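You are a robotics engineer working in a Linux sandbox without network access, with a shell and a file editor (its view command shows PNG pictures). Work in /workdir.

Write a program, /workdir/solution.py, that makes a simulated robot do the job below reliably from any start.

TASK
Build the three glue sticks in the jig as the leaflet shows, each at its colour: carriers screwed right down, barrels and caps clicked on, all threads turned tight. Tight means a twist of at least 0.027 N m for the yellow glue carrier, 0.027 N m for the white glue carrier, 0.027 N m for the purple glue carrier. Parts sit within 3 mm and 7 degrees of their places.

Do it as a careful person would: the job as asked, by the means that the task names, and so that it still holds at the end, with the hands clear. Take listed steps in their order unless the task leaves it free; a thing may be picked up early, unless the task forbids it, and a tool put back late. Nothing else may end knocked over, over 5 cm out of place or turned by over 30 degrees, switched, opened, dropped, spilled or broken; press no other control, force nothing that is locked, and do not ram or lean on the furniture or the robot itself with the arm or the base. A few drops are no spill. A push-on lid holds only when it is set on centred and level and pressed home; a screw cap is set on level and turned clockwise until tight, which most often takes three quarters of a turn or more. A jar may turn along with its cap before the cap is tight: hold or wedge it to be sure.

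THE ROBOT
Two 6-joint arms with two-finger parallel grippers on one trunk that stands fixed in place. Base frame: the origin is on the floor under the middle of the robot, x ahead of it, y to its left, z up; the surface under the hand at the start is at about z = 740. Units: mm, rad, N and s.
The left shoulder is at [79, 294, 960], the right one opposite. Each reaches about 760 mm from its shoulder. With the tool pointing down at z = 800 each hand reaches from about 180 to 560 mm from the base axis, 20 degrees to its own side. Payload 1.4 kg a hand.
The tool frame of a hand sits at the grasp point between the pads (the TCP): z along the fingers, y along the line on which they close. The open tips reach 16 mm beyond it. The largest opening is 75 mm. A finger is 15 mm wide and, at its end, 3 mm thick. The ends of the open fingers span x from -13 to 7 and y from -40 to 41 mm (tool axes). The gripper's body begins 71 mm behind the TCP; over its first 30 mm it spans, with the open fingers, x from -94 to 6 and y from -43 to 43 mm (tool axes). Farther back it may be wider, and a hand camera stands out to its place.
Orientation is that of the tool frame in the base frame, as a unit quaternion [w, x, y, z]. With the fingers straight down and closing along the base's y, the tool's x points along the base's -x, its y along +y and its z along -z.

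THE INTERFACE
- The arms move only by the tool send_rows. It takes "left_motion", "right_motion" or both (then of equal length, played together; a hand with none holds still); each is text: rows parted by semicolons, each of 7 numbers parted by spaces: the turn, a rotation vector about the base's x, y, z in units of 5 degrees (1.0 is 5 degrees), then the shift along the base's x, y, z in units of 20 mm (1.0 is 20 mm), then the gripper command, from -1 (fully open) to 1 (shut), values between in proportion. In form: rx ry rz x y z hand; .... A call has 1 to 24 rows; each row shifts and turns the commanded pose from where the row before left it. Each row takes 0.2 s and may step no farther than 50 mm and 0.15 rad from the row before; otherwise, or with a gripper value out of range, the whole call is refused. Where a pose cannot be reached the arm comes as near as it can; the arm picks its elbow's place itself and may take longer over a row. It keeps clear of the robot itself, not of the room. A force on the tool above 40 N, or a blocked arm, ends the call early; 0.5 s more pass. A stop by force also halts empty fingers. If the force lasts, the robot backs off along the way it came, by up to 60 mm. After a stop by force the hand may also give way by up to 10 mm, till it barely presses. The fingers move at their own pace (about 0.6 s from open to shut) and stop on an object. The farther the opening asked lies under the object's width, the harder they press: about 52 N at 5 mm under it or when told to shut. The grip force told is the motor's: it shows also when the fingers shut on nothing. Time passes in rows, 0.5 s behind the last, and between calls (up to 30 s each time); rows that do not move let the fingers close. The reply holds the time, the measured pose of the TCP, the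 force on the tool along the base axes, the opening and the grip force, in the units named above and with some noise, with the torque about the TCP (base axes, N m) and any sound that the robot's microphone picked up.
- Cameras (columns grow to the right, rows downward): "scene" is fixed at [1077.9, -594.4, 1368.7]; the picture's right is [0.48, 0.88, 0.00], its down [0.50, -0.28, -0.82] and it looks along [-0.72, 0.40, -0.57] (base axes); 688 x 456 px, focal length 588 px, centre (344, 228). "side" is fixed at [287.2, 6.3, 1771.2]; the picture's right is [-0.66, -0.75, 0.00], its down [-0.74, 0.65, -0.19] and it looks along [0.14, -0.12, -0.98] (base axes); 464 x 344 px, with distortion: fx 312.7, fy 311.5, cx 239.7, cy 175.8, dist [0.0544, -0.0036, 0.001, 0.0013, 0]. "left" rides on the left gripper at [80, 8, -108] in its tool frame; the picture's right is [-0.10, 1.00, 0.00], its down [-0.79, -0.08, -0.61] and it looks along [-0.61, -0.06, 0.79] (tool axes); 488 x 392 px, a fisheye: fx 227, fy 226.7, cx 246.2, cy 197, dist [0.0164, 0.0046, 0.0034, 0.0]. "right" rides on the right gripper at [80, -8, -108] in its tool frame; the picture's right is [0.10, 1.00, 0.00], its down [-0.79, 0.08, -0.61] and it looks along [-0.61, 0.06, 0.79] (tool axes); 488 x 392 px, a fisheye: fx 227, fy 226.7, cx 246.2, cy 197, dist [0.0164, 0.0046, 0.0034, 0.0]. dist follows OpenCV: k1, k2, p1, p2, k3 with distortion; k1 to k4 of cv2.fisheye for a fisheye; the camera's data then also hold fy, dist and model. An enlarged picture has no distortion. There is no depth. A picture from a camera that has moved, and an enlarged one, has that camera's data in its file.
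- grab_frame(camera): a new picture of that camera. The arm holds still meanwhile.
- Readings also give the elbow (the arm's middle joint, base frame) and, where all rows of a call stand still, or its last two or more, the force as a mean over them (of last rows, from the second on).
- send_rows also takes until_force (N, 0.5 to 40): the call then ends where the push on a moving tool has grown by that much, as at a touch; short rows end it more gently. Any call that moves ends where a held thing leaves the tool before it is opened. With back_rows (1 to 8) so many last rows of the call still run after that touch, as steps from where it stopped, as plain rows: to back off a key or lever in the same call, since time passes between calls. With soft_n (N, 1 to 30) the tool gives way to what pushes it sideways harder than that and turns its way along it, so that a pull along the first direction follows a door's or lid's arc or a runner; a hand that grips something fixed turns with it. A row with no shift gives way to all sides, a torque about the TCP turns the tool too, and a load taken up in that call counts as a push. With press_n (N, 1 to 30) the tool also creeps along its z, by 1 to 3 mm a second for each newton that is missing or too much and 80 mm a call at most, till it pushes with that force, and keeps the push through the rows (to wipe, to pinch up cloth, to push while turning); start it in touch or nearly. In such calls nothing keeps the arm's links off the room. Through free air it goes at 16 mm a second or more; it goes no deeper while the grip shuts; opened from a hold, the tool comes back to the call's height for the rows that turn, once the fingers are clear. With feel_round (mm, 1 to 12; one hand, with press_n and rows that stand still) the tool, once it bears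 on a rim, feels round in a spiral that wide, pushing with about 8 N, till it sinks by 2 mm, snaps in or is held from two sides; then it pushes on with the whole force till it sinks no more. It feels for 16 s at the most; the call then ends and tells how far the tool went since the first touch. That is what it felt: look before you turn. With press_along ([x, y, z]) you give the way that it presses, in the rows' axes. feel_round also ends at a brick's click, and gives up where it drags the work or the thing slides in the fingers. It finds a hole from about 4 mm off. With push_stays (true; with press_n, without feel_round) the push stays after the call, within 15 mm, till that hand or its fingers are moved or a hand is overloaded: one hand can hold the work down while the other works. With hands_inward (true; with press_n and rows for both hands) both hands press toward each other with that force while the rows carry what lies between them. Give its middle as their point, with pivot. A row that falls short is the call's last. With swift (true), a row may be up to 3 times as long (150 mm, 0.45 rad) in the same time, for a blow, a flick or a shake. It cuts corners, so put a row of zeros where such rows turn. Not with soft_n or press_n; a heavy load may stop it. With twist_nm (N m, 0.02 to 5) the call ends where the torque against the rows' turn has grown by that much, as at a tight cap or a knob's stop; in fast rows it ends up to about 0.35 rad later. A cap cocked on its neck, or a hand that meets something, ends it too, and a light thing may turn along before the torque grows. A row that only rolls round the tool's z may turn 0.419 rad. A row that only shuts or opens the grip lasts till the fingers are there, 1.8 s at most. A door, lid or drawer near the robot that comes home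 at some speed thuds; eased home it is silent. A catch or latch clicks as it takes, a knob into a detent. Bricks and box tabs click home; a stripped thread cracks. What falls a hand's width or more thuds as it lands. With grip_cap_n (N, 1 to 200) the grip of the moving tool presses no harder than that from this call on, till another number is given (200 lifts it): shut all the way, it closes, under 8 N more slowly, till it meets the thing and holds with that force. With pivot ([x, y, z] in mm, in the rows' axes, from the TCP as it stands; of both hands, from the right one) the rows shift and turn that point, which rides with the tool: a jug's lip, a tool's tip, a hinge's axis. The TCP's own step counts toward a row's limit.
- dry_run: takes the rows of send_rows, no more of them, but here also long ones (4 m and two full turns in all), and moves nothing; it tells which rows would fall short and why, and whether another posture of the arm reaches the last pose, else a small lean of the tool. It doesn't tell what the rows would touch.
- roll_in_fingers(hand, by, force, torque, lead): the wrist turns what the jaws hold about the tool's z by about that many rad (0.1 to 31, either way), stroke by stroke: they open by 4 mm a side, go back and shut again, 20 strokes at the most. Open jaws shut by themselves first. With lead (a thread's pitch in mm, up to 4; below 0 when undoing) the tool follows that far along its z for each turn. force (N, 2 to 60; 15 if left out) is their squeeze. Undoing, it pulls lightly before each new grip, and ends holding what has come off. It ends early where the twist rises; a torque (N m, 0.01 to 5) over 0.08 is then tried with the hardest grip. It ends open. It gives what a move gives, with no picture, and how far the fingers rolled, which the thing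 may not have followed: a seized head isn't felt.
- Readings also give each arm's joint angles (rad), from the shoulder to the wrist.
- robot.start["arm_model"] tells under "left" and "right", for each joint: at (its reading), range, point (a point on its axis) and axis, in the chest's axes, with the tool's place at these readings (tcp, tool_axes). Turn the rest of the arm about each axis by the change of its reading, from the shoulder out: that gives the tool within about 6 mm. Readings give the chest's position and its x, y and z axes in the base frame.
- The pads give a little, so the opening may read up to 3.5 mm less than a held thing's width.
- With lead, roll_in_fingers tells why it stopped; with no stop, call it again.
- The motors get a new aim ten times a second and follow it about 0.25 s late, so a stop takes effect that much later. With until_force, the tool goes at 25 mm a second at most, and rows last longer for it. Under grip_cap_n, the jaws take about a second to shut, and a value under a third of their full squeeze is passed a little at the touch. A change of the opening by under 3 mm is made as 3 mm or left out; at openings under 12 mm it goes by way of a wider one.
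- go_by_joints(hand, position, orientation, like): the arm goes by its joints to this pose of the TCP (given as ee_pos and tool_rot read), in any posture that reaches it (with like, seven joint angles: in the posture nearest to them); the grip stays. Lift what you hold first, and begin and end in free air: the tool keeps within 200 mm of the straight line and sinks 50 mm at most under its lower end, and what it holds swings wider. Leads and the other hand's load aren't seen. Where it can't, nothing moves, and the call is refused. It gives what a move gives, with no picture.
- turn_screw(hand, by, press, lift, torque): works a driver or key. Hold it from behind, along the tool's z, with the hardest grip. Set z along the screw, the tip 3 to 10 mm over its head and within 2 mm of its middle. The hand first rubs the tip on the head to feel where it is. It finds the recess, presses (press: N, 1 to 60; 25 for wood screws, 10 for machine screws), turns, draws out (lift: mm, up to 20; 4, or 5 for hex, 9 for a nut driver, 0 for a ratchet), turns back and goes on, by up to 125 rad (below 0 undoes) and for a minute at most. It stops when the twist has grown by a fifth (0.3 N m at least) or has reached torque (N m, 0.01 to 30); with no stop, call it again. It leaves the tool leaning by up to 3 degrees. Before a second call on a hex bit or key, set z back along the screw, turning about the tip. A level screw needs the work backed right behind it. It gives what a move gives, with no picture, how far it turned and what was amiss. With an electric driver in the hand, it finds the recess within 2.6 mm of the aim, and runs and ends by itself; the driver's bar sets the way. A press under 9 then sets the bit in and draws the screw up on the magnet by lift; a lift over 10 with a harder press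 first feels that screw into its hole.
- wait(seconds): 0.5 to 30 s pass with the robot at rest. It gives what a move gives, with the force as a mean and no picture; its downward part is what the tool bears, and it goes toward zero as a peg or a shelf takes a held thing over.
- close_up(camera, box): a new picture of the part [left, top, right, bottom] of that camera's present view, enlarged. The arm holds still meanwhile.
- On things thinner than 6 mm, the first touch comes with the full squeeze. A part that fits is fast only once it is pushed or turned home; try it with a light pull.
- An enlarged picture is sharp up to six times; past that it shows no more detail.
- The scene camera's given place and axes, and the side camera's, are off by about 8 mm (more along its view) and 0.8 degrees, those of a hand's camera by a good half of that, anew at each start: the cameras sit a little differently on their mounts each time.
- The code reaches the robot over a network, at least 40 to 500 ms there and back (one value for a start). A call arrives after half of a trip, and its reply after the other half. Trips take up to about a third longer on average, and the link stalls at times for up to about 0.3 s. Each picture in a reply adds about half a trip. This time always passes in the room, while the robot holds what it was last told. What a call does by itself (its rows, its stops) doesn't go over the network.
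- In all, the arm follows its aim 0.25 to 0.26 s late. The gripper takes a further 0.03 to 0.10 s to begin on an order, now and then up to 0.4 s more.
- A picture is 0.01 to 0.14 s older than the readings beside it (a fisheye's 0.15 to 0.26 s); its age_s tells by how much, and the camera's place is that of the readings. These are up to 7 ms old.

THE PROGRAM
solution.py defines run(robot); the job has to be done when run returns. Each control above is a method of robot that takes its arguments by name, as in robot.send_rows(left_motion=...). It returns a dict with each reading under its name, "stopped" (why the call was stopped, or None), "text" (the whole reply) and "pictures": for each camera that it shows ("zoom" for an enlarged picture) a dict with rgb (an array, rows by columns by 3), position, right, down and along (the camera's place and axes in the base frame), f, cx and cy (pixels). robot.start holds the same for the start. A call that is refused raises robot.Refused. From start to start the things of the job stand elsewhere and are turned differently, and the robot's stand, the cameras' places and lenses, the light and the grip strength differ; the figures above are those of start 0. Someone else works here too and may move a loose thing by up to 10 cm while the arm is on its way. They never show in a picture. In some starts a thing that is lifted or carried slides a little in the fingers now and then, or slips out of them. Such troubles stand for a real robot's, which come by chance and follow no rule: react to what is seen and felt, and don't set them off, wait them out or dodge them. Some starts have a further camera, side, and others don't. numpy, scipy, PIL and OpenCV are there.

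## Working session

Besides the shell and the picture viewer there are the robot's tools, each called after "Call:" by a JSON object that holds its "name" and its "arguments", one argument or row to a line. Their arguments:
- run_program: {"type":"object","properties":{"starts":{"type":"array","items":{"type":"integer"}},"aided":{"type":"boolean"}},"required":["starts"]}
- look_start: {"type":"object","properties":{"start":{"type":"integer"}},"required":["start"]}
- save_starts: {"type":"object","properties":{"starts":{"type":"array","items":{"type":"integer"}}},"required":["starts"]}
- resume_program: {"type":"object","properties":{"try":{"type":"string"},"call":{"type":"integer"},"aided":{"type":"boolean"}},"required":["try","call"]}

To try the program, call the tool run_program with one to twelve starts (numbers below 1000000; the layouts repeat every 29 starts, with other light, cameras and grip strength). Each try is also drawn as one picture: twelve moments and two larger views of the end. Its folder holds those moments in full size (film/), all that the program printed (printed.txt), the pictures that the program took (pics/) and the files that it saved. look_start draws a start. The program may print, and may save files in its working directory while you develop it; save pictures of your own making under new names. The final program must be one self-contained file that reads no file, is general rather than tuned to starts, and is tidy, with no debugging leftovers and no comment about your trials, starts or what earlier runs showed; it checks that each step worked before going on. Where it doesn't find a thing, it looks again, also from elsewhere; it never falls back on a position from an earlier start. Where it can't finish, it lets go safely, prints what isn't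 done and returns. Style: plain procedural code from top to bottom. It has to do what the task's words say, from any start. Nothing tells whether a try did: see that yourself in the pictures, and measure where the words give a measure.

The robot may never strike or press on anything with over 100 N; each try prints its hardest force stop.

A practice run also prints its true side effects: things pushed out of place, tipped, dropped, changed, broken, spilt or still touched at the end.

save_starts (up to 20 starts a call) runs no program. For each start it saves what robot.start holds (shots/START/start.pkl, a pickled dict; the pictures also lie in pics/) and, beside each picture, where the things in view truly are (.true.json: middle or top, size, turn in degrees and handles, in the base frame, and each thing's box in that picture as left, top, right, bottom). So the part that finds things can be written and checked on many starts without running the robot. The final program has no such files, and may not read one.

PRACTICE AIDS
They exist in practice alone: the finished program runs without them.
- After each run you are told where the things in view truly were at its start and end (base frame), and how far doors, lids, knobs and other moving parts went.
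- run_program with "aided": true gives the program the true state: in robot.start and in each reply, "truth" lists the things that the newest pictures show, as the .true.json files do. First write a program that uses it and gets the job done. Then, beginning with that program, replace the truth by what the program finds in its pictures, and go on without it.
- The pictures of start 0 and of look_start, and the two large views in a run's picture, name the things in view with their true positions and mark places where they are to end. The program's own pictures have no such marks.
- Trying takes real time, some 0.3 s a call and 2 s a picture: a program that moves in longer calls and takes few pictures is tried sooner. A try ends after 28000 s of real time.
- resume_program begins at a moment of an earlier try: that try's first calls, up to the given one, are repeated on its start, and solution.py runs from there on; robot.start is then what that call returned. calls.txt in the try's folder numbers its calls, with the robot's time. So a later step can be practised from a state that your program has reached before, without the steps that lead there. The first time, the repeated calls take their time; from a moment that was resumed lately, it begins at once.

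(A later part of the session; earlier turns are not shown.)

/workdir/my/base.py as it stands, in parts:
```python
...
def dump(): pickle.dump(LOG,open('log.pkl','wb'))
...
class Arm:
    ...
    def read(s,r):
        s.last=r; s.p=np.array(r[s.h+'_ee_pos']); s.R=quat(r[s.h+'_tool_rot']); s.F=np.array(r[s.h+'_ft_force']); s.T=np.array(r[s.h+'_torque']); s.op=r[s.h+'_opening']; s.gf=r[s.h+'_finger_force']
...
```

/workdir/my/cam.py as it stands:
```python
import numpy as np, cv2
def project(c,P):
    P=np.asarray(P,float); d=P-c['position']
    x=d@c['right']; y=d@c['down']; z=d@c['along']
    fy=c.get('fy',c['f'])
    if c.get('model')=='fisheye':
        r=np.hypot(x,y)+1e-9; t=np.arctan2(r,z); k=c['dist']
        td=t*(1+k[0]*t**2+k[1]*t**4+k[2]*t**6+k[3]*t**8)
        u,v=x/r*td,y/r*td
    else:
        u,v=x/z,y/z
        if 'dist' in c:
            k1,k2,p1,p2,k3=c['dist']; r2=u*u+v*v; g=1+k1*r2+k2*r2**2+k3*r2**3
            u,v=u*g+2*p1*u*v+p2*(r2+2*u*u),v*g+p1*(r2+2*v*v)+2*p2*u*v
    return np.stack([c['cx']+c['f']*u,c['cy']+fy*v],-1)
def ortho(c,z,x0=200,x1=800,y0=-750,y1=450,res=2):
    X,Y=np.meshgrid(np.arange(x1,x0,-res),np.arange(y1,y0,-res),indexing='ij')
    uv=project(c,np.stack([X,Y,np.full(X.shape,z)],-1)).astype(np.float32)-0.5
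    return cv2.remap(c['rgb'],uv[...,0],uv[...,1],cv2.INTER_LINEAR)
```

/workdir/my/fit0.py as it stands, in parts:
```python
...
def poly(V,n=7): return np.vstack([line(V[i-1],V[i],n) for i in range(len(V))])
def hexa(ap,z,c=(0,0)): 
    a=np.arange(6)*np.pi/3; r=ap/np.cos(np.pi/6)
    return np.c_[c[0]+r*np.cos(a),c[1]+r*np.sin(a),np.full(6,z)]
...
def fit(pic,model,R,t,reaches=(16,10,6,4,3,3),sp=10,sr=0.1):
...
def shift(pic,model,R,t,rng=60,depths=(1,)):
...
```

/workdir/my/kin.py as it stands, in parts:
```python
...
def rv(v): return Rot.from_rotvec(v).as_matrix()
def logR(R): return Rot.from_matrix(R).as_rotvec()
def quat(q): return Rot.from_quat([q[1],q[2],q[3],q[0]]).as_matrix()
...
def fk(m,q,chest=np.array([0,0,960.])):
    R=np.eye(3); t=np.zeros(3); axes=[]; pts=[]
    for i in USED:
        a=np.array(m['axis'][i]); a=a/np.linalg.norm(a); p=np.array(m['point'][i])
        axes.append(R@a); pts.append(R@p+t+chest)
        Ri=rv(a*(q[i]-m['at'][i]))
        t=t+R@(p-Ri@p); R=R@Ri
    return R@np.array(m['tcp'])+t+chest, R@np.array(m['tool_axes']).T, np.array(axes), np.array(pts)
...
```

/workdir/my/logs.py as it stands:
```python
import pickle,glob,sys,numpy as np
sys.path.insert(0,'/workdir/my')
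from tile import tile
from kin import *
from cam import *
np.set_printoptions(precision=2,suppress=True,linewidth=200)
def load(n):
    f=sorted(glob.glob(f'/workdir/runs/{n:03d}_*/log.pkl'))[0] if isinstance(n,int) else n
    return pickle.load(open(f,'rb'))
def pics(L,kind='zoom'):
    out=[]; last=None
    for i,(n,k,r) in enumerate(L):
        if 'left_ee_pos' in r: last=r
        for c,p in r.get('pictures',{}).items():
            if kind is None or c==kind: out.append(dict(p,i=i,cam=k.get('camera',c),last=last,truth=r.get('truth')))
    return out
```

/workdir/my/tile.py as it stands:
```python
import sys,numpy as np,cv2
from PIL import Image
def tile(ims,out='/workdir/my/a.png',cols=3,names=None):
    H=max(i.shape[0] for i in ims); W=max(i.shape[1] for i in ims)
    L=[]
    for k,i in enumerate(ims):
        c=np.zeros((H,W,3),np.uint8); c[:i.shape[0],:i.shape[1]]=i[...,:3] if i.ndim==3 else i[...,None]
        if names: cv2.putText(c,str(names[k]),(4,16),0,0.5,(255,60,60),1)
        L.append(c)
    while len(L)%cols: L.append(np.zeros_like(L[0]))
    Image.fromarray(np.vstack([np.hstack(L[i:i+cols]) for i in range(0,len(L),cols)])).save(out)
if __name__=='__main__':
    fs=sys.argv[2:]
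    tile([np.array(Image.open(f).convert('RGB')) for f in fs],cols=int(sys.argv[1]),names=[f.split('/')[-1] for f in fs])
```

View /workdir/my/a.png

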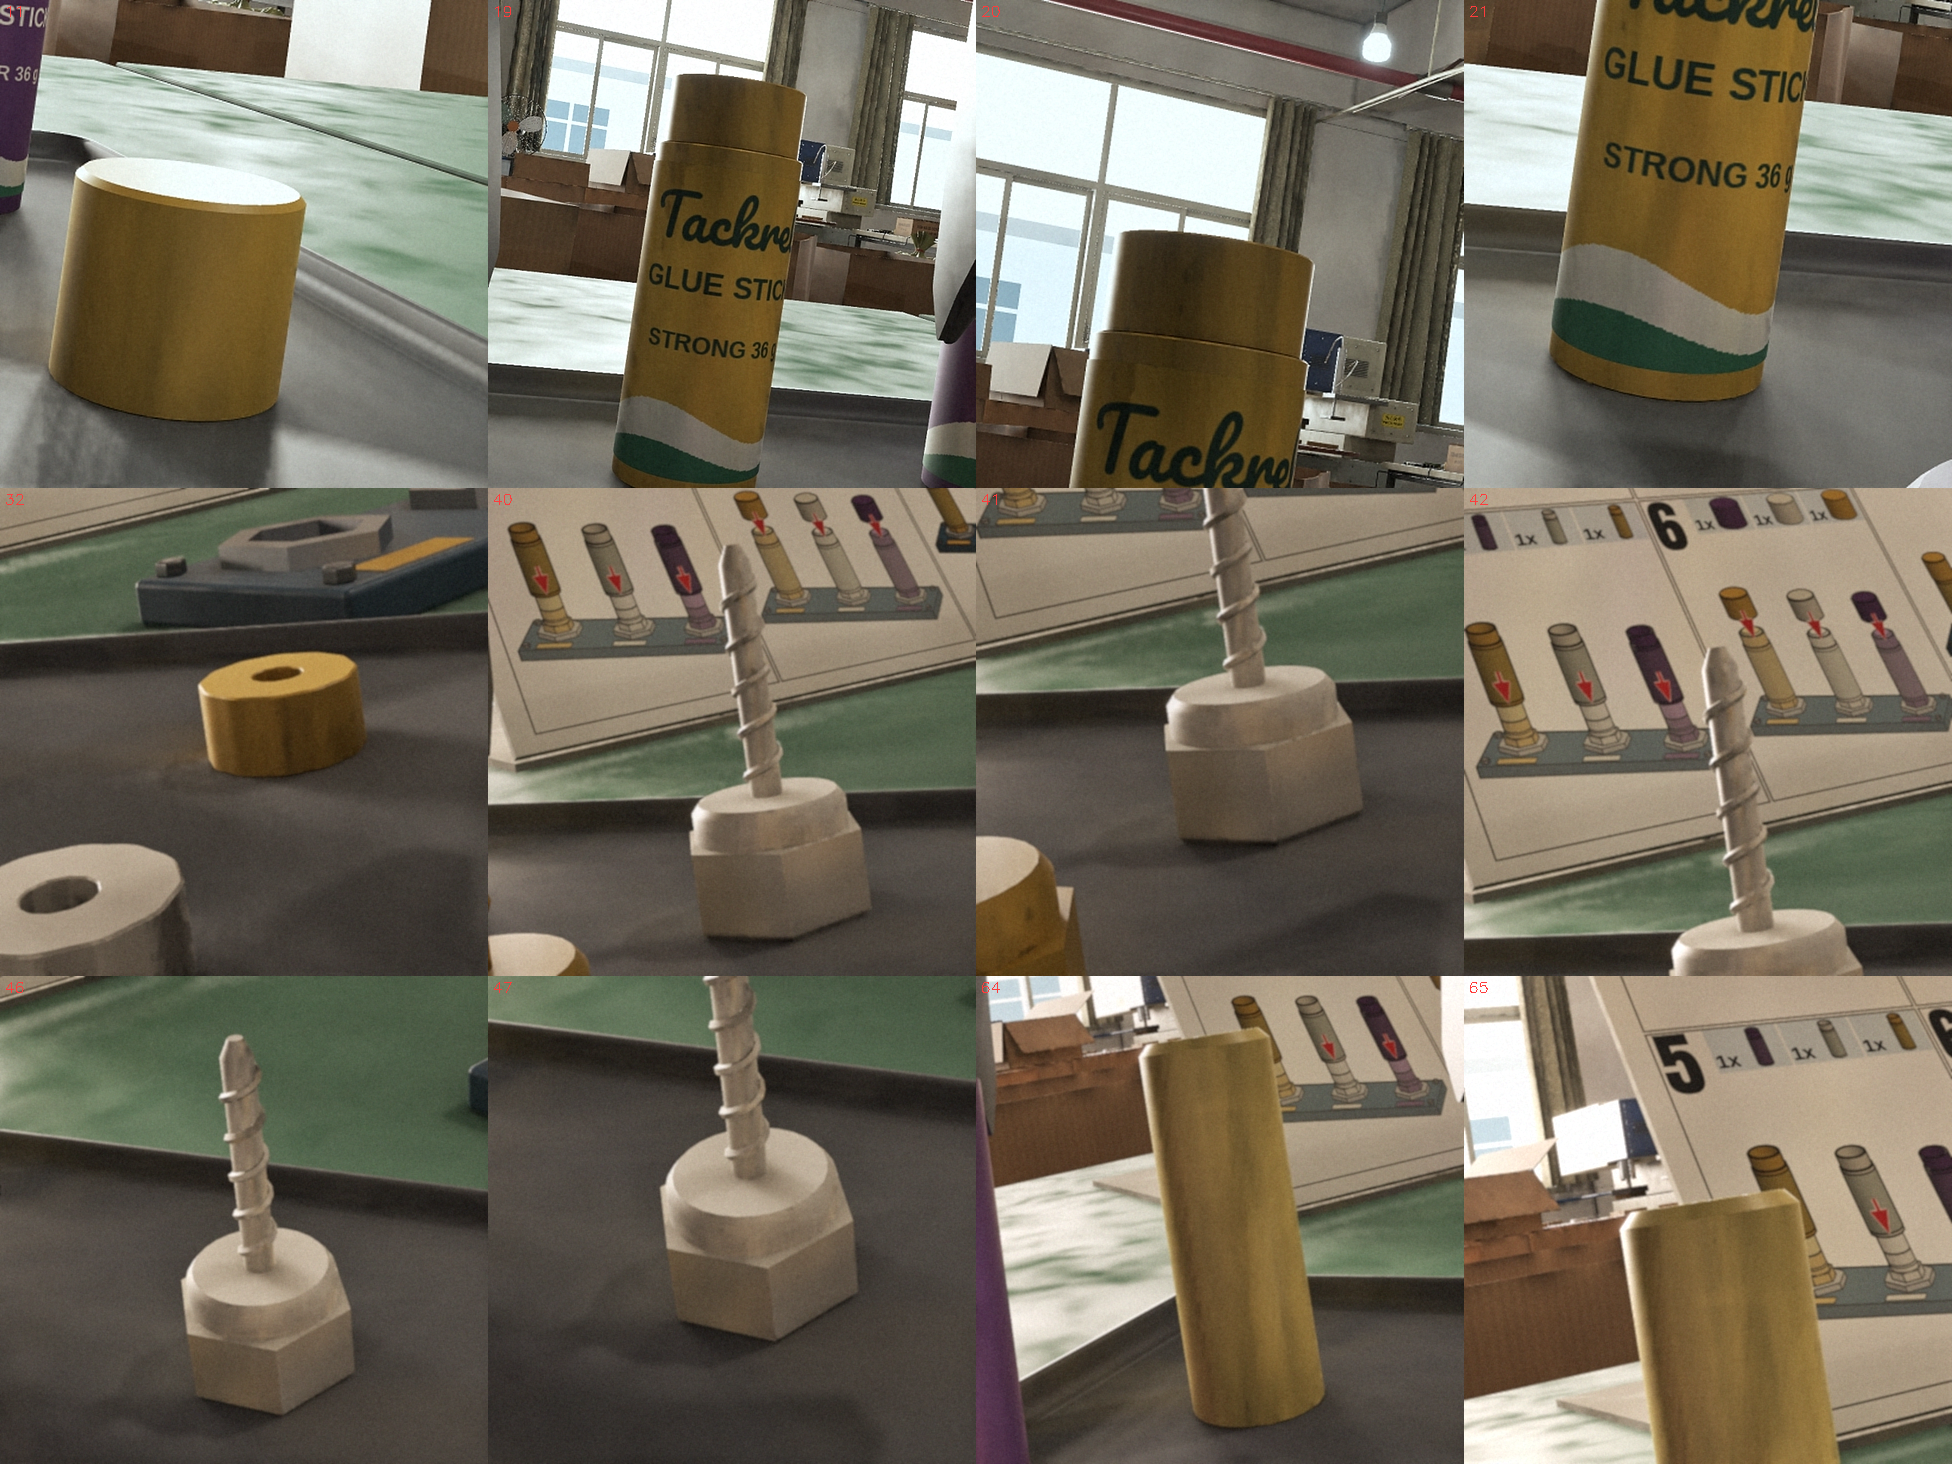

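```bash
cd /workdir; cat > my/kcal.py <<'E'
from logs import *
from fit0 import *
L=load(7); Z=pics(L)[:24]; M=L[0][2]['arm_model']['right']
def jig():
    E=[]
    for y in (-80,0,80):
        E+=[poly(hexa(13.85,0,(0,y))),poly(hexa(20.43,0,(0,y))),poly([[-42,y-18,-5.5],[-42,y+18,-5.5],[-27,y+18,-5.5],[-27,y-18,-5.5]])]
    return np.vstack(E)
E=jig(); m=lambda e:E; obs=[]
for k in range(12):
    a,b=Z[2*k],Z[2*k+1]
    t=shift(a,m,np.eye(3),np.array([470,-195,758.]),30)
    R,t,i=fit(a,m,rv([0,-0.03,0.015]),t,(12,8,6,4,3,3))
    R,t,i2=fit(b,m,R,t,(16,10,6,4,3,3))
    q=np.array(a['last']['right_joint angles']); P,Q,A,T=fk(M,q)
    p=np.array(a['last']['right_ee_pos']); Rt=quat(a['last']['right_tool_rot'])
    C=np.array([a['right'],a['down'],a['along']]).T
    print(P-p,np.degrees(logR(Q@Rt.T)),Rt.T@(a['position']-p),(Rt.T@C).ravel().round(4).tolist())
    obs.append((R,t,p,Rt,A,T,a['position']))
def resid(x):
    dq,dm,dr,J=x[:6],x[6:9],x[9:12],x[12:15]; out=[]
    for R,t,p,Rt,A,T,c in obs:
        w=A.T@dq+Rt@dr
        dt=(np.cross(A,t-T)*dq[:,None]).sum(0)+Rt@dm+np.cross(Rt@dr,t-c)
        out.append(np.r_[t+dt-J,np.degrees(logR(rv(w)@R))*5])
    return np.r_[np.concatenate(out),dq/0.04,dm/4,dr/0.007]
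s=least_squares(resid,np.r_[np.zeros(12),470,-190,758])
print(np.degrees(s.x[:6]),s.x[6:9],np.degrees(s.x[9:12]),s.x[12:]); print(s.fun[:72].reshape(12,6)/[1,1,1,5,5,5])
E
cd my; python3 kcal.py
```

```text
[-0.18  0.16  0.19] [-0.01  0.06  0.02] [  79.65   -8.28 -107.45] [0.0978, -0.7883, -0.6074, 0.9952, 0.0772, 0.0602, -0.0005, -0.6104, 0.7921]
[-0.16  0.18 -0.09] [-0.03 -0.01 -0.06] [  80.11   -8.18 -107.62] [0.096, -0.7875, -0.6086, 0.9954, 0.076, 0.0585, 0.0001, -0.6115, 0.7913]
[-0.43 -0.14  0.04] [ 0.05  0.01 -0.07] [  79.95   -8.22 -107.69] [0.0965, -0.7874, -0.6088, 0.9953, 0.0763, 0.0592, -0.0002, -0.6117, 0.791]
[0.1  0.36 0.13] [-0.04 -0.09  0.01] [  80.01   -8.63 -107.42] [0.098, -0.7879, -0.608, 0.9952, 0.078, 0.0593, 0.0006, -0.6109, 0.7917]
[0.47 0.21 0.42] [-0.03 -0.11 -0.02] [  79.87   -8.29 -107.67] [0.0981, -0.7878, -0.6081, 0.9952, 0.0778, 0.0597, 0.0004, -0.6111, 0.7917]
[-0.3   0.13 -0.18] [-0.03  0.08  0.05] [  79.81   -8.04 -107.64] [0.0986, -0.7881, -0.6077, 0.9952, 0.0778, 0.0606, -0.0005, -0.6106, 0.7919]
[-0.25  0.28  0.18] [ 0.05  0.05 -0.  ] [  79.95   -8.35 -107.73] [0.0968, -0.7887, -0.6072, 0.9953, 0.076, 0.06, -0.0011, -0.6101, 0.7923]
[-0.39  0.45 -0.07] [ 0.12  0.01 -0.  ] [  80.02   -8.24 -107.39] [0.0968, -0.7873, -0.6089, 0.9953, 0.0757, 0.0604, -0.0015, -0.6119, 0.791]
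[-0.12  0.46  0.12] [0.07 0.04 0.07] [  79.88   -8.24 -107.51] [0.0975, -0.7879, -0.608, 0.9953, 0.0767, 0.06, -0.0007, -0.6109, 0.7916]
[ 0.15 -0.09  0.32] [ 0.09  0.03 -0.01] [  79.73   -8.67 -107.59] [0.0974, -0.788, -0.6077, 0.9953, 0.0757, 0.0612, -0.0023, -0.6109, 0.7918]
[ 0.21 -0.3  -0.01] [ 0.08 -0.03  0.  ] [  80.16   -8.19 -107.44] [0.0973, -0.787, -0.6093, 0.9952, 0.0762, 0.0605, -0.0012, -0.6124, 0.7906]
[0.06 0.32 0.37] [-0.1  -0.12  0.14] [  79.8    -8.29 -107.11] [0.0981, -0.787, -0.6092, 0.9952, 0.0789, 0.0584, 0.002, -0.612, 0.7909]
[-0.28 -1.02  1.59  0.73 -0.67  0.61] [ 4.39 -7.16 -1.89] [0.23 0.19 0.16] [ 460.74 -200.7   758.75]
[[-0.19 -0.22  0.66  0.02  0.34  0.03]
 [ 0.33 -0.74  0.53  0.12 -0.02 -0.05]
 [ 0.21 -0.6   0.07  0.06 -0.06 -0.14]
 [-0.26  0.04  0.17  0.04 -0.09 -0.04]
 [-0.12  0.27 -0.39  0.08 -0.08  0.03]
 [-0.39  0.65  0.05 -0.02 -0.02  0.01]
 [ 0.74  0.8   0.37  0.17 -0.05  0.14]
 [-0.19  0.6  -0.52 -0.12  0.01  0.03]
 [ 0.71 -0.17 -0.44  0.1  -0.01 -0.02]
 [-0.31  1.2  -0.2   0.02 -0.    0.14]
 [-0.32 -0.93  0.08 -0.19  0.   -0.02]
 [-0.2  -0.89 -0.39 -0.08  0.19 -0.11]]
```

```bash
cd /workdir; mkdir -p src; cat > src/a_head.py <<'E'
"""Build three glue sticks in the jig: knobs, carriers, cores, barrels, caps.

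Lengths are in mm, angles in rad, forces in N. A pose is a pair (R, p) in the base frame.
"""
from types import SimpleNamespace

import cv2
import numpy as np
from scipy.spatial.transform import Rotation

DEG = np.pi / 180
UP = np.array([0.0, 0.0, 1.0])
TABLE_Z = 740.0
TRAY_Z = 744.0
COLOURS = ("yellow", "white", "purple")

# The jig, from the floor of its middle socket: x away from the labels, y along the row.
JIG_Z = 752.0
SOCKET_PITCH = 80.0
SOCKET_DEPTH = 5.5
SOCKET_FLATS = (13.85, 20.43)
LABEL = (-42.0, -27.0, 18.0)

# The parts, from the middle of their foot: outline as (radius, height), with the further
# rims that show, and the knob's hexagon as (half width across flats, height).
SHAPES = {
    "knob": dict(outline=[(13.0, 14.0), (13.0, 19.0), (11.5, 21.0), (2.5, 21.0), (2.5, 57.0), (1.2, 61.0)],
                 rims=[(11.5, 21.0), (1.2, 61.0)], hexagon=(13.5, 14.0)),
    "carrier": dict(outline=[(12.4, 0.0), (12.4, 12.0)], rims=[(12.4, 0.0), (12.4, 12.0), (4.0, 12.0)]),
    "core": dict(outline=[(12.0, 0.0), (12.0, 66.0), (10.0, 68.0)], rims=[(12.0, 0.0), (12.0, 66.0), (10.0, 68.0)]),
    "barrel": dict(outline=[(15.5, 0.0), (15.5, 70.0), (14.3, 70.0), (14.3, 84.0)],
                   rims=[(15.5, 0.0), (15.5, 70.0), (14.3, 84.0), (13.1, 84.0)]),
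    "cap": dict(outline=[(16.5, 0.0), (16.5, 28.0), (15.5, 29.0)], rims=[(16.5, 0.0), (16.5, 28.0), (15.5, 29.0)]),
}


# ---------------------------------------------------------------- geometry

def turn(vector):
    return Rotation.from_rotvec(vector).as_matrix()


def turn_of(R):
    return Rotation.from_matrix(R).as_rotvec()


def unit(v):
    return v / (np.linalg.norm(v, axis=-1, keepdims=True) + 1e-12)


def compose(a, b):
    return a[0] @ b[0], a[0] @ b[1] + a[1]


def inverse(a):
    return a[0].T, -a[0].T @ a[1]


def shifted(pose, by):
    return pose[0], pose[1] + by


def upright(point, yaw=0.0):
    return turn(yaw * UP), np.array(point, float)


def yaw_of(R):
    return np.arctan2(R[1, 0] - R[0, 1], R[0, 0] + R[1, 1])


def lean_of(R):
    return np.arccos(np.clip(R[2, 2], -1, 1))


def wrap(angle, period):
    return (angle + period / 2) % period - period / 2


def tool_axes(yaw, tilt):
    """Fingers pointing down, tilted forward by tilt, with forward at the heading yaw."""
    return turn(yaw * UP) @ turn([0, -tilt, 0]) @ np.diag([-1.0, 1.0, -1.0])


E
cat > src/c_vision.py <<'E'
# ---------------------------------------------------------------- edge models

def line(a, b, count=7):
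    """Edge samples from a to b, each a point and a tangent."""
    a, b = np.array(a, float), np.array(b, float)
    share = np.arange(1, count + 1)[:, None] / (count + 1)
    return np.c_[a + share * (b - a), np.tile(unit(b - a), (count, 1))]


def polygon(corners, count=7):
    return np.vstack([line(corners[i - 1], corners[i], count) for i in range(len(corners))])


def circle(radius, z):
    a = np.linspace(0, 2 * np.pi, int(4 + 3 * radius), endpoint=False)
    return np.c_[radius * np.cos(a), radius * np.sin(a), 0 * a + z, -np.sin(a), np.cos(a), 0 * a]


def hexagon(half_flats, z, y=0.0):
    a, radius = np.arange(6) * 60 * DEG, half_flats / np.cos(30 * DEG)
    return np.c_[radius * np.cos(a), y + radius * np.sin(a), np.full(6, z)]


def jig_edges():
    near, far, half = LABEL
    edges = []
    for y in (-SOCKET_PITCH, 0, SOCKET_PITCH):
        edges += [polygon(hexagon(flats, SOCKET_DEPTH, y)) for flats in SOCKET_FLATS]
        edges.append(polygon([[near, y - half, 0], [near, y + half, 0], [far, y + half, 0], [far, y - half, 0]]))
    return np.vstack(edges)


def part_edges(kind, eye):
    """A part's rims and its outline as seen from eye, in the part's own frame."""
    shape = SHAPES[kind]
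    edges = [circle(radius, z) for radius, z in shape["rims"]]
    for (r0, z0), (r1, z1) in zip(shape["outline"], shape["outline"][1:]):
        if r0 == r1:
            spread = np.arccos(min(1.0, r0 / max(np.hypot(eye[0], eye[1]), 1e-6)))
            for a in np.arctan2(eye[1], eye[0]) + np.array([-spread, spread]):
                x, y = r0 * np.cos(a), r0 * np.sin(a)
                edges.append(line([x, y, z0], [x, y, z1], int(2 + (z1 - z0) / 2.2)))
    if "hexagon" in shape:
        low, high = hexagon(shape["hexagon"][0], 0), hexagon(*shape["hexagon"])
        edges += [polygon(low), polygon(high)] + [line(a, b) for a, b in zip(low, high)]
    return np.vstack(edges)


def within(kind, points, margin=-0.15):
    """Which of the points, given in a part's frame, lie in the part grown by margin."""
    shape = SHAPES[kind]
    radii, heights = np.array(shape["outline"]).T
    x, y, z = np.moveaxis(points, -1, 0)
    found = (z > heights[0] - margin) & (z < heights[-1] + margin)
    found &= np.hypot(x, y) < np.interp(z, heights, radii) + margin
    if "hexagon" in shape:
        flats, top = shape["hexagon"]
        across = np.maximum(abs(y), abs(y) / 2 + abs(x) * np.cos(30 * DEG))
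        found |= (z > -margin) & (z < top + margin) & (across < flats + margin)
    return found


def hidden(points, eye, kind, pose, margin=-0.15):
    """Which of the points a part at this pose hides from the eye."""
    R, p = pose
    start, way = (points - p) @ R, unit(eye - points) @ R
    reach = np.r_[np.arange(0.3, 6, 0.3), np.arange(6, 130, 1.0)]
    return within(kind, start[:, None] + reach[None, :, None] * way[:, None], margin).any(axis=1)


def visible_edges(pic, kind, pose, others=()):
    """The edge samples of a part or of the jig that neither it nor the others hide."""
    R, p = pose
    eye = pic["position"]
    edges = jig_edges() if kind == "jig" else part_edges(kind, R.T @ (eye - p))
    points = edges[:, :3] @ R.T + p
    seen = np.ones(len(edges), bool) if kind == "jig" else ~hidden(points, eye, kind, pose)
    for other, place in others:
        seen &= ~hidden(points, eye, other, place, 0.7)
    return edges[seen]


# ---------------------------------------------------------------- fitting models to pictures

def project(pic, points):
    d = np.asarray(points, float) - pic["position"]
    x, y, z = d @ pic["right"], d @ pic["down"], d @ pic["along"]
    if pic.get("model") == "fisheye":
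        r = np.hypot(x, y) + 1e-9
        angle = np.arctan2(r, z)
        scale = angle * (1 + sum(k * angle ** (2 * i + 2) for i, k in enumerate(pic["dist"]))) / r
    else:
        scale = 1 / np.maximum(z, 1e-3)
    return np.stack([pic["cx"] + pic["f"] * x * scale, pic["cy"] + pic.get("fy", pic["f"]) * y * scale], -1)


def in_view(pic, uv, border=4):
    rows, columns = pic["rgb"].shape[:2]
    return (uv > border).all(-1) & (uv < [columns - border, rows - border]).all(-1)


def sample(image, uv):
    at = (uv - 0.5).astype(np.float32)
    return cv2.remap(image, at[..., 0], at[..., 1], cv2.INTER_CUBIC, borderMode=cv2.BORDER_REPLICATE)


def tones(pic):
    """The picture as brightness and two colour differences."""
    if "tones" not in pic:
        rgb = cv2.GaussianBlur(pic["rgb"].astype(np.float32), (0, 0), 0.7)
        pic["tones"] = np.dstack([rgb.mean(2), 1.2 * (rgb[..., 0] - rgb[..., 1]), 1.2 * (rgb[..., 2] - rgb[..., 1])])
    return pic["tones"]


def edge_maps(pic):
    """For eight directions, how clearly an edge with that normal runs near each pixel."""
    if "edges" not in pic:
        soft = cv2.GaussianBlur(tones(pic), (0, 0), 0.8)
        level = cv2.blur(soft[..., 0], (15, 15))[..., None] + 25
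        gx, gy = cv2.Sobel(soft, -1, 1, 0) / 4 / level, cv2.Sobel(soft, -1, 0, 1) / 4 / level
        slopes = [np.linalg.norm(gx * np.cos(a) + gy * np.sin(a), axis=2) for a in np.arange(8) * np.pi / 8]
        maps = [np.clip((slopes[i] - 1.5 * slopes[(i + 4) % 8] - 0.01) / 0.12, 0, 1) for i in range(8)]
        pic["edges"] = np.array([cv2.GaussianBlur(cv2.dilate(m, np.ones((3, 3))), (0, 0), 1.2) for m in maps])
    return pic["edges"]


def image_edges(pic, edges, pose):
    """Where edge samples fall in the picture, and their normals there."""
    points = edges[:, :3] @ pose[0].T + pose[1]
    uv = project(pic, points)
    tangent = unit(project(pic, points + 0.1 * edges[:, 3:] @ pose[0].T) - uv)
    return uv, tangent[:, ::-1] * [1, -1]


def edge_scores(pic, edges, pose, shifts):
    """How well the edges lie on the picture's for each of many shifts of the pose."""
    maps = edge_maps(pic)
    normal = image_edges(pic, edges, pose)[1]
    way = np.round(np.arctan2(normal[:, 1], normal[:, 0]) / (np.pi / 8)).astype(int) % 8
    uv = project(pic, (edges[:, :3] @ pose[0].T + pose[1])[None] + shifts[:, None])
    u, v = np.moveaxis(np.clip(uv, 0, np.array(maps.shape[:0:-1]) - 1).astype(int), -1, 0)
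    return (maps[way, v, u] * in_view(pic, uv)).mean(axis=1)


def nearest_edges(pic, uv, normal, reach):
    """How far along each normal the likeliest edge lies, and how clear it is."""
    steps = np.arange(-reach - 2, reach + 2.1)
    across = uv[:, None] + steps[None, :, None] * normal[:, None]
    along = normal[:, None, ::-1] * [-1, 1]
    profile = sum(sample(tones(pic), across + k * along) for k in (-2, 0, 2)) / 3
    slope = np.linalg.norm(profile[:, 2:] - profile[:, :-2], axis=2) / (profile[..., 0].mean(1)[:, None] + 25)
    before, here, after = slope[:, :-2], slope[:, 1:-1], slope[:, 2:]
    offset = steps[2:-2] + 0.5 * (before - after) / np.minimum(before - 2 * here + after, -1e-9)
    merit = np.sqrt(np.minimum(here, 0.25)) * np.exp(-0.5 * (steps[2:-2] / (0.7 * reach)) ** 2)
    merit *= (here > before) & (here >= after) & (here > 0.035)
    best = np.arange(len(uv)), merit.argmax(axis=1)
    clear = np.minimum(here[best] / 0.12, 1) * (merit[best] > 0)
    return offset[best] * (clear > 0), clear


def fit(pic, edges_at, pose, free_mm=10.0, free_turn=0.1, reaches=(8, 6, 4, 3, 3)):
    """Move a pose till its edges lie on the picture's; gives the pose and the share that match."""
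    R, p = pose
    prior = 1 / np.r_[np.broadcast_to(free_mm, 3), np.broadcast_to(free_turn, 3)] ** 2
    for reach in reaches:
        edges = edges_at((R, p))
        uv, normal = image_edges(pic, edges, (R, p))
        shown = in_view(pic, uv)
        if shown.sum() < 12:
            return pose, 0.0
        points, uv, normal = edges[shown, :3], uv[shown], normal[shown]
        offset, clear = nearest_edges(pic, uv, normal, reach)
        goal = uv + offset[:, None] * normal
        for step in range(4):
            lever = points @ R.T
            nudges = [0 * lever] + [0 * lever + e for e in np.eye(3)] + [np.cross(e, lever) for e in np.eye(3)]
            misses = ((project(pic, lever + p + 1e-3 * np.array(nudges)) - goal) * normal).sum(-1)
            miss, slopes = misses[0], (misses[1:] - misses[0]) / 1e-3
            weighted = slopes * clear / (1 + (miss * (2 + 1.5 * step) / reach) ** 2) ** 2
            moved = np.r_[p - pose[1], turn_of(R @ pose[0].T)]
            change = -np.linalg.solve(weighted @ slopes.T + np.diag(prior), weighted @ miss + prior * moved)
            R, p = turn(change[3:]) @ R, p + change[:3]
    return (R, p), float(np.mean((clear > 0.3) & (abs(miss) < 1.2)))


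def view_shifts(pic, point, across, deep, step_px=3.0):
    """A grid of shifts about a point: finely across the line of sight, coarsely along it."""
    ray = unit(point - pic["position"])
    side = unit(np.cross(pic["down"], ray))
    step = step_px * ((point - pic["position"]) @ pic["along"]) / pic["f"] * (ray @ pic["along"])
    span = np.arange(-np.ceil(across / step), np.ceil(across / step) + 1) * step
    a, b, c = np.meshgrid(span, span, np.linspace(-deep, deep, 1 + 2 * int(np.ceil(deep / 5))))
    return a.reshape(-1, 1) * side + b.reshape(-1, 1) * np.cross(ray, side) + c.reshape(-1, 1) * ray


def locate(pic, edges_at, poses, across, deep, free_turn, tries=3):
    """Search round each of the poses, fit the likeliest finds and give the best with its match."""
    finds = []
    for pose in poses:
        edges = edges_at(pose)
        if len(edges) < 12:
            continue
        shifts = view_shifts(pic, pose[1], across, deep)
        scores = edge_scores(pic, edges[::1 + len(edges) // 100], pose, shifts)
        finds.append((scores.max(), shifted(pose, shifts[scores.argmax()])))
    finds.sort(key=lambda find: -find[0])
    fits = [fit(pic, edges_at, pose, 10.0, free_turn) for _, pose in finds[:tries]]
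    return max(fits, key=lambda result: result[1], default=(poses[0], 0.0))


E
cat > my/dbg.py <<'E'
import sys,pickle,glob,time
sys.path.insert(0,'/workdir/my')
from tile import tile
import numpy as np, cv2
np.set_printoptions(precision=2,suppress=True,linewidth=200)
def src(*names):
    fs=sorted(glob.glob('/workdir/src/*.py')); return ''.join(open(f).read() for f in fs if not names or f.split('/')[-1][0] in names)
def load(n,s=None):
    f=sorted(glob.glob(f'/workdir/runs/{n:03d}_*/log.pkl'))[0]
    return pickle.load(open(f,'rb'))
def pics(L,kind='zoom'):
    out=[]; last=None
    for i,(n,k,r) in enumerate(L):
        if 'left_ee_pos' in r: last=r
        for c,p in r.get('pictures',{}).items():
            if kind is None or c==kind: out.append(dict(p,i=i,cam=k.get('camera',c),last=last,truth=r.get('truth')))
    return out
exec(src())
def draw(pic,edges,pose,im=None,col=(255,0,0)):
    im=pic['rgb'].copy() if im is None else im
    if len(edges)==0: return im
    uv,n=image_edges(pic,edges,pose)
    for u in uv: cv2.circle(im,(int(np.clip(u[0]-0.5,-999,999)*16),int(np.clip(u[1]-0.5,-999,999)*16)),14,col,-1,cv2.LINE_AA,4)
    return im
def flip(im): return np.ascontiguousarray(im[::-1,::-1])
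E
cat > my/shapecal.py <<'E'
from dbg import *
from scipy.optimize import least_squares
Z7=pics(load(7)); Z8=pics(load(8))
sets={'cap':[(Z7,26,'purple sample cap'),(Z7,27,'purple sample cap'),(Z8,1,'purple sample cap'),(Z8,2,'yellow sample cap'),(Z8,3,'yellow sample cap')],
'barrel':[(Z7,28,'yellow stick barrel'),(Z7,29,'yellow stick barrel'),(Z8,4,'yellow stick barrel'),(Z8,7,'yellow stick barrel')],
'carrier':[(Z7,30,'white glue carrier'),(Z7,31,'white glue carrier'),(Z7,32,'purple glue carrier'),(Z7,33,'purple glue carrier'),(Z8,10,'yellow glue carrier'),(Z8,11,'yellow glue carrier')],
'knob':[(Z7,34,'yellow twist knob'),(Z7,35,'yellow twist knob'),(Z7,36,'purple twist knob'),(Z7,37,'purple twist knob'),(Z8,12,'white twist knob'),(Z8,15,'white twist knob'),(Z8,18,'yellow twist knob'),(Z8,21,'yellow twist knob')],
'core':[(Z7,38,'purple glue core'),(Z7,39,'purple glue core'),(Z8,24,'yellow glue core'),(Z8,26,'yellow glue core')]}
out={};ims=[]
for kind,S in sets.items():
    for Z,k,name in S:
        p=Z[k]; T={t['name']:t for t in p['truth']}[name]
        P=np.r_[T['centre'][:2],744.]; t0=time.time()
        f=lambda pose: visible_edges(p,kind,pose)
        poses=[(turn([a,b,0])@turn(UP*T['yaw']*DEG),P) for a in (-0.06,0,0.06) for b in (-0.06,0,0.06)]
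        pose,q=locate(p,f,poses,20,15,0.1)
        pose,q=fit(p,f,pose)
        print(kind,k,pose[1]-P,np.degrees(np.cross(UP,pose[0][:,2])),round(np.degrees(yaw_of(pose[0]))-T['yaw'],1),round(q,2),round(time.time()-t0,1))
        out.setdefault(kind,[]).append((p,pose)); ims.append(flip(draw(p,f(pose),pose)))
pickle.dump(out,open('shapes.pkl','wb'))
tile([ims[i] for i in (0,3,6,7,9,13,15,19,20,23,24,26)],cols=4)
E
cd my; python3 shapecal.py
```

```text
cap 26 [ 8.26 -2.88 -0.22] [-2.04 -0.81  0.  ] 2.0 0.94 4.2
cap 27 [ 8.44 -3.84  3.24] [-2.14 -0.66  0.  ] -0.0 0.96 4.1
cap 1 [ 3.15  7.48 -5.08] [ 4.22  0.96 -0.  ] -4.0 0.97 4.4
cap 2 [ 7.41  6.42 -8.8 ] [ 4.56 -0.03  0.  ] 0.4 0.91 4.2
cap 3 [ 5.    7.97 -3.6 ] [ 4.11  0.34 -0.  ] -0.2 0.83 4.4
barrel 28 [10.95 -2.65 -0.01] [-1.93 -0.47  0.  ] -0.2 0.81 1.3
barrel 29 [10.5  -2.76  3.88] [-2.04 -0.63  0.  ] 0.0 0.77 1.5
barrel 4 [12.29  0.44 -8.92] [ 3.18 -1.85  0.  ] -0.2 0.68 2.5
barrel 7 [ 2.73  5.27 -4.21] [ 4.25  1.9  -0.  ] -0.1 0.79 1.8
carrier 30 [-5.01 -2.13 -0.5 ] [ 0.87  1.69 -0.  ] 0.0 0.86 5.3
carrier 31 [-4.59 -1.5  -1.84] [ 0.94  1.08 -0.  ] 0.0 0.87 4.9
carrier 32 [-5.05 -3.54 -1.01] [ 0.17  0.59 -0.  ] -0.0 0.86 4.9
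carrier 33 [-5.53 -3.44 -2.33] [ 1.21  1.35 -0.  ] -0.0 0.9 5.0
carrier 10 [  7.44 -16.87  -4.71] [-2.5  3.2  0. ] 0.2 0.83 5.7
carrier 11 [  5.71 -13.28  -8.98] [-1.9   3.47  0.  ] 0.3 0.89 5.8
knob 34 [-8.54  0.59  2.83] [ 0.89  1.44 -0.  ] -0.6 0.46 1.9
knob 35 [-8.68  1.6   1.19] [ 1.11  1.29 -0.  ] 2.0 0.46 2.0
knob 36 [-8.27 -0.04  1.72] [ 1.12  1.69 -0.  ] 5.2 0.46 2.0
knob 37 [-9.29 -0.09  0.45] [ 1.79  1.58 -0.  ] 5.7 0.54 2.2
knob 12 [  9.7  -13.95  -6.05] [-3.08  2.48  0.  ] 0.9 0.43 4.7
knob 15 [ 6.15 -9.21 -8.17] [-1.85  2.41  0.  ] -1.6 0.48 3.6
knob 18 [ 10.47 -13.15  -6.6 ] [-2.96  2.11  0.  ] -1.3 0.51 4.3
knob 21 [ 4.75 -7.74 -7.57] [-1.94  3.23  0.  ] -4.2 0.54 3.5
core 38 [-7.    1.16  5.68] [ 0.05 -0.41  0.  ] -3.0 0.95 1.7
core 39 [-6.87  0.99  2.01] [ 0.43 -0.54  0.  ] -0.0 0.9 2.0
core 24 [  8.89 -11.07  -5.55] [-3.86  1.99  0.  ] 0.6 0.74 3.1
core 26 [ 7.33 -8.55 -7.19] [-3.29  1.21  0.  ] 0.3 0.8 2.4
```

View /workdir/my/a.png

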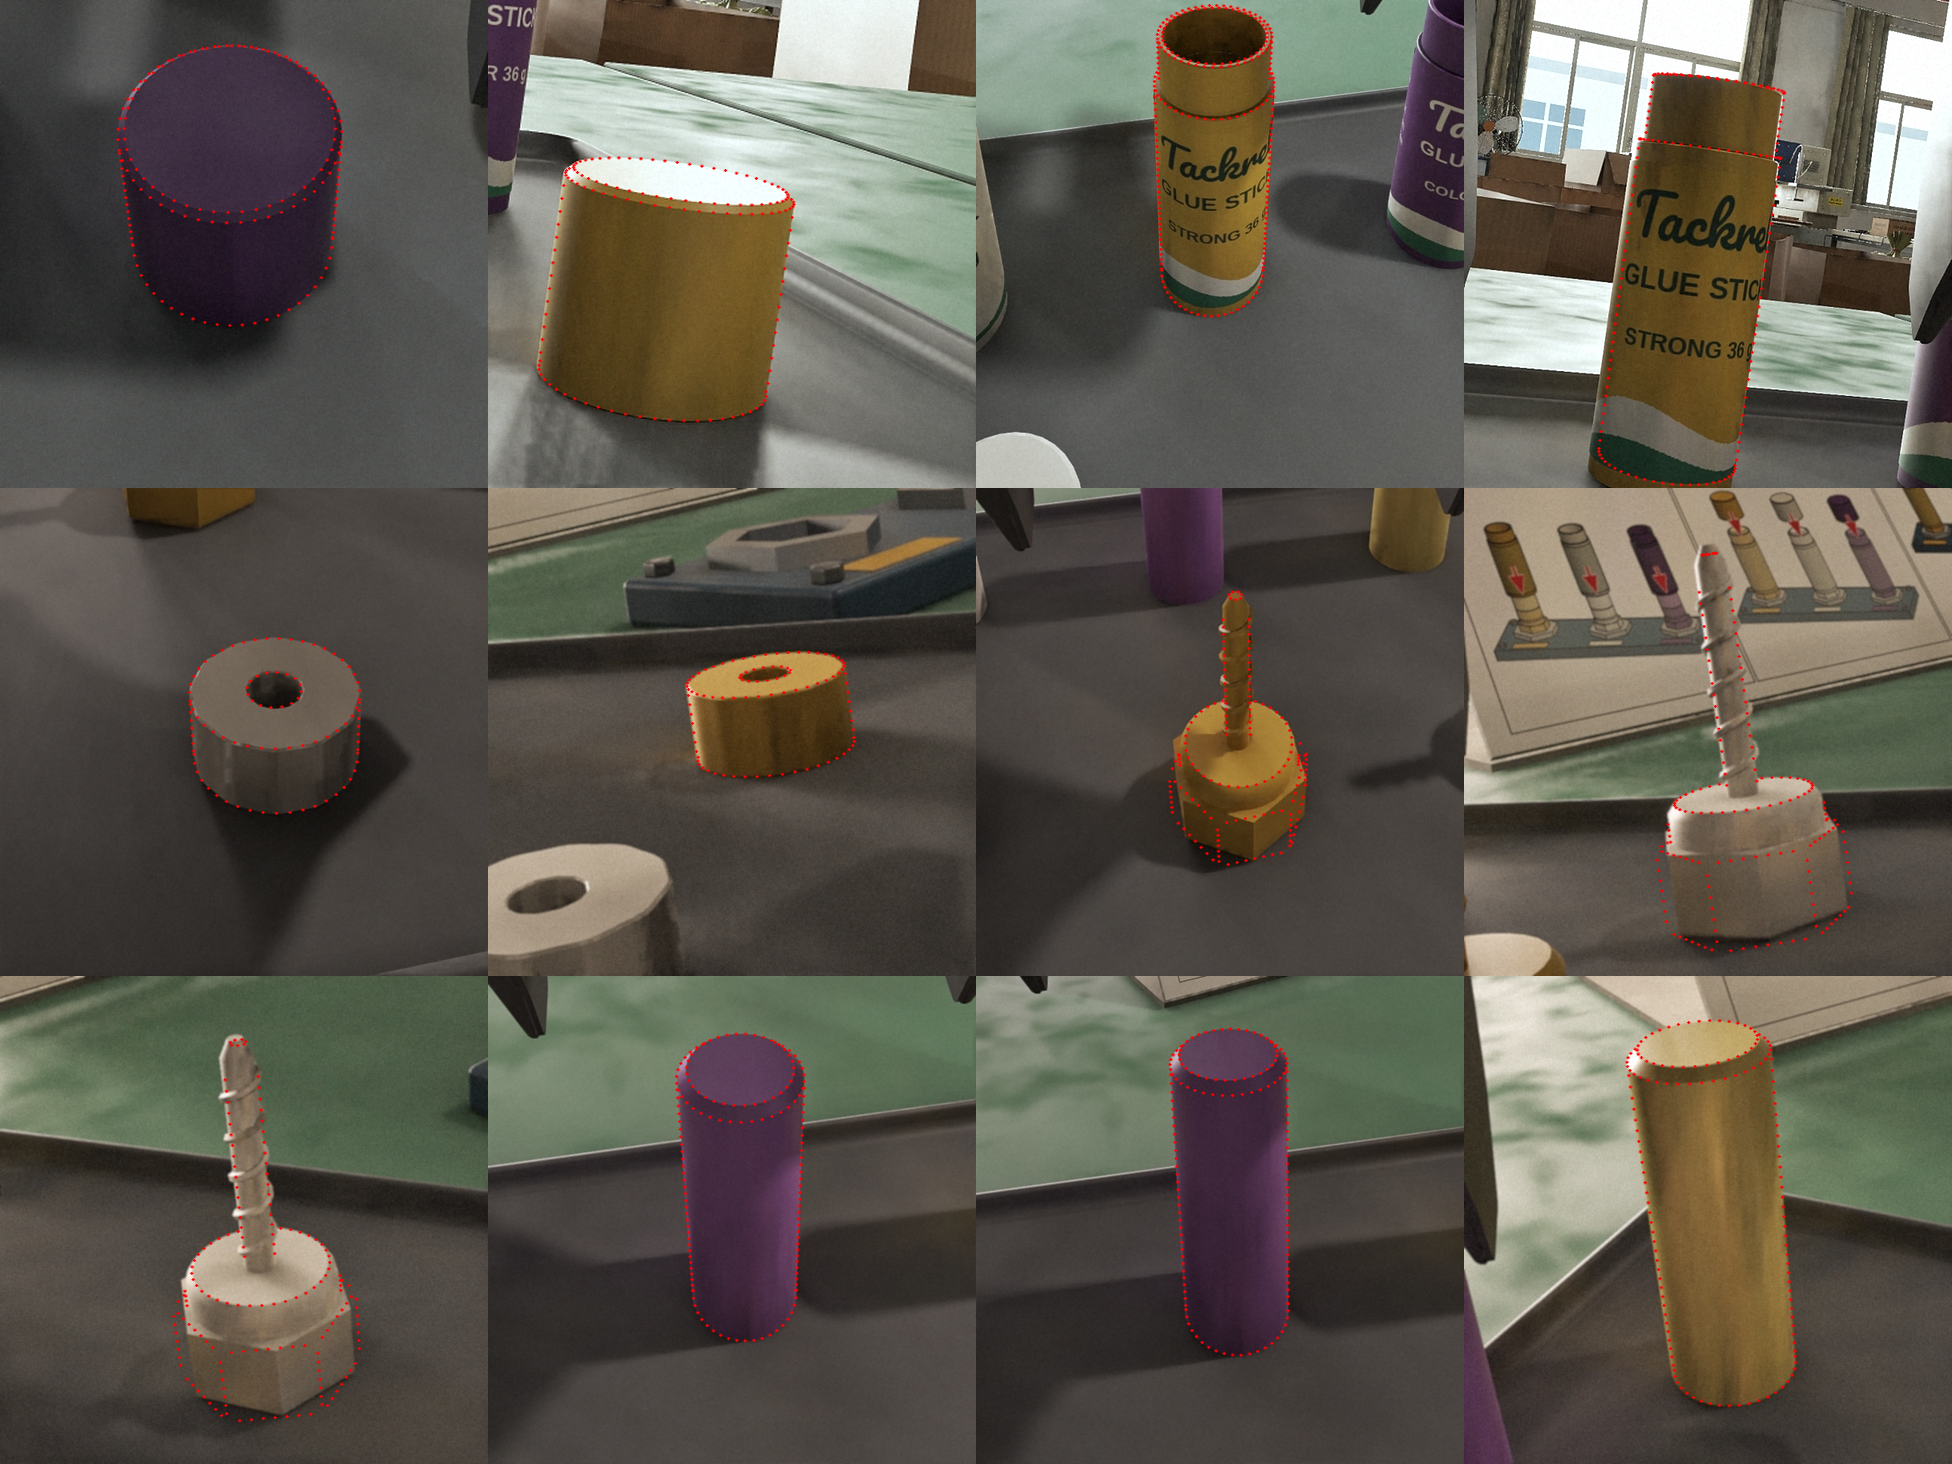

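```bash
cd /workdir; cat > my/shapefit.py <<'E'
from dbg import *
import dbg
PAR={'knob':(np.array([13.5,14.01,13.01,19.01,11.51,21.01,2.51,57.02,1.21,61.]),[0],lambda g:dict(outline=[(g[2],g[1]),(g[2],g[3]),(g[4],g[5]),(g[6],g[5]),(g[6],g[7]),(g[8],g[9])],rims=[(g[4],g[5]),(g[8],g[9])],hexagon=(g[0],g[1]))),
'carrier':(np.array([12.4,12.01,4.01]),[1],lambda g:dict(outline=[(g[0],0),(g[0],g[1])],rims=[(g[0],0),(g[0],g[1]),(g[2],g[1])])),
'core':(np.array([12.01,66.01,10.01,68.]),[3],lambda g:dict(outline=[(g[0],0),(g[0],g[1]),(g[2],g[3])],rims=[(g[0],0),(g[0],g[1]),(g[2],g[3])])),
'barrel':(np.array([15.5,70.01,14.3,84,13.1]),[3],lambda g:dict(outline=[(g[0],0),(g[0],g[1]),(g[2],g[1]),(g[2],g[3])],rims=[(g[0],0),(g[0],g[1]),(g[2],g[3]),(g[4],g[3])])),
'cap':(np.array([16.5,28.01,15.5,29.]),[0],lambda g:dict(outline=[(g[0],0),(g[0],g[1]),(g[2],g[3])],rims=[(g[0],0),(g[0],g[1]),(g[2],g[3])]))}
def shapefit(kind,obs,g,fixed,make):
    for rep in range(6):
        SHAPES[kind]=make(g); H=np.zeros((len(g),)*2); b=np.zeros(len(g)); qs=[]
        for k,(p,pose) in enumerate(obs):
            pose,q=fit(p,lambda s:visible_edges(p,kind,s),pose,reaches=(6,4,3,3)); obs[k]=(p,pose); qs.append(q)
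            if q<0.55: continue
            R,t=pose; eye=R.T@(p['position']-t); E=part_edges(kind,eye)
            uv,n=image_edges(p,E,pose); ok=~hidden(E[:,:3]@R.T+t,p['position'],kind,pose)&in_view(p,uv)
            off,w=nearest_edges(p,uv[ok],n[ok],6 if rep<3 else 3); w=w/(1+(off/(3 if rep<3 else 1))**2)**2
            f=lambda E,R,t:((project(p,E[ok,:3]@R.T+t)-uv[ok])*n[ok]).sum(1)
            Jp=np.array([f(E,R,t+1e-3*e)/1e-3 for e in np.eye(3)]+[f(E,turn(1e-5*e)@R,t)/1e-5 for e in np.eye(3)]).T
            Jg=[]
            for e in np.eye(len(g)):
                SHAPES[kind]=make(g+1e-5*e); Jg.append(f(part_edges(kind,eye),R,t)/1e-5)
            SHAPES[kind]=make(g); Jg=np.array(Jg).T
            A=Jp.T@(w[:,None]*Jp)+1e-3*np.eye(6); Jr=Jg-Jp@np.linalg.solve(A,Jp.T@(w[:,None]*Jg))
            H+=Jr.T@(w[:,None]*Jr); b+=Jr.T@(w*off)
        pr=np.full(len(g),1.); pr[fixed]=1e9
        g=g+np.linalg.solve(H+np.diag(pr),b)
    SHAPES[kind]=make(g)
    print(kind,g,np.array(qs))
    for p,pose in obs: print('   ',pose[1],np.degrees(np.cross(UP,pose[0][:,2])))
    return g
if __name__=='__main__':
    O=pickle.load(open('shapes.pkl','rb'))
    for k,(p,pose) in enumerate(O['knob']):
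        O['knob'][k]=(p,locate(p,lambda s:visible_edges(p,'knob',s),[(pose[0]@turn(UP*(30+a)*DEG),pose[1]) for a in(-5,0,5)],4,8,0.1)[0])
    for kind in O: shapefit(kind,O[kind],*PAR[kind])
    tile([flip(draw(p,visible_edges(p,'knob',pose),pose)) for p,pose in O['knob'][2:6]],cols=4)
E
cd my; python3 shapefit.py
```

```text
cap [16.5  27.74 15.48 28.75] [0.91 0.97 0.99 0.95 0.94]
    [ 395.76 -528.6   744.61] [-1.99 -0.72  0.  ]
    [ 395.9  -529.53  747.83] [-2.11 -0.59  0.  ]
    [ 471.3  -508.19  739.74] [ 4.23  1.01 -0.  ]
    [ 471.29 -583.74  735.76] [ 4.71  0.02 -0.  ]
    [ 469.44 -582.69  741.01] [ 4.26  0.42 -0.  ]
barrel [15.93 69.63 14.45 84.   13.28] [0.9  0.78 0.69 0.9 ]
    [ 511.9  -554.72  742.85] [-1.75 -0.53  0.  ]
    [ 511.58 -555.04  747.02] [-1.85 -0.5   0.  ]
    [ 595.14 -520.77  734.97] [ 4.29 -0.33  0.  ]
    [ 586.41 -516.87  739.54] [ 4.44  1.99 -0.  ]
carrier [12.57 12.01  4.08] [0.89 0.87 0.88 0.88 0.83 0.9 ]
    [396.61 104.26 742.64] [ 0.71  2.31 -0.  ]
    [397.3  104.82 741.45] [ 0.77  1.22 -0.  ]
    [425.09 172.93 741.83] [ 0.2   0.66 -0.  ]
    [424.43 173.07 740.99] [ 0.99  1.45 -0.  ]
    [445.27 -36.64 738.97] [-2.31  3.17  0.  ]
    [443.66 -33.28 733.98] [-1.75  3.6   0.  ]
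knob [13.5  13.53 13.28 19.01 11.39 19.59  2.57 57.02  1.25 60.59] [0.75 0.73 0.82 0.83 0.62 0.82 0.81 0.84]
    [469.3   77.73 746.88] [-0.15 -0.74  0.  ]
    [469.88  78.44 745.16] [ 0.05 -1.37  0.  ]
    [496.5  146.23 745.96] [ 0.15 -0.75  0.  ]
    [496.42 145.61 743.85] [ 0.85 -0.41  0.  ]
    [521.28   0.42 738.7 ] [-2.79  1.69  0.  ]
    [515.64   6.63 736.99] [-1.93  2.01  0.  ]
    [485.33  70.66 739.12] [-3.08  2.12  0.  ]
    [483.51  73.74 735.99] [-2.52  2.21  0.  ]
core [12.32 65.99 10.48 68.  ] [0.96 0.93 0.83 0.96]
    [544.52  49.26 747.09] [ 0.7   0.45 -0.  ]
    [544.42  49.33 744.41] [ 1.12  0.29 -0.  ]
    [590.19  40.22 738.26] [-2.93  2.86  0.  ]
    [589.45  42.14 735.83] [-2.52  2.05  0.  ]
```

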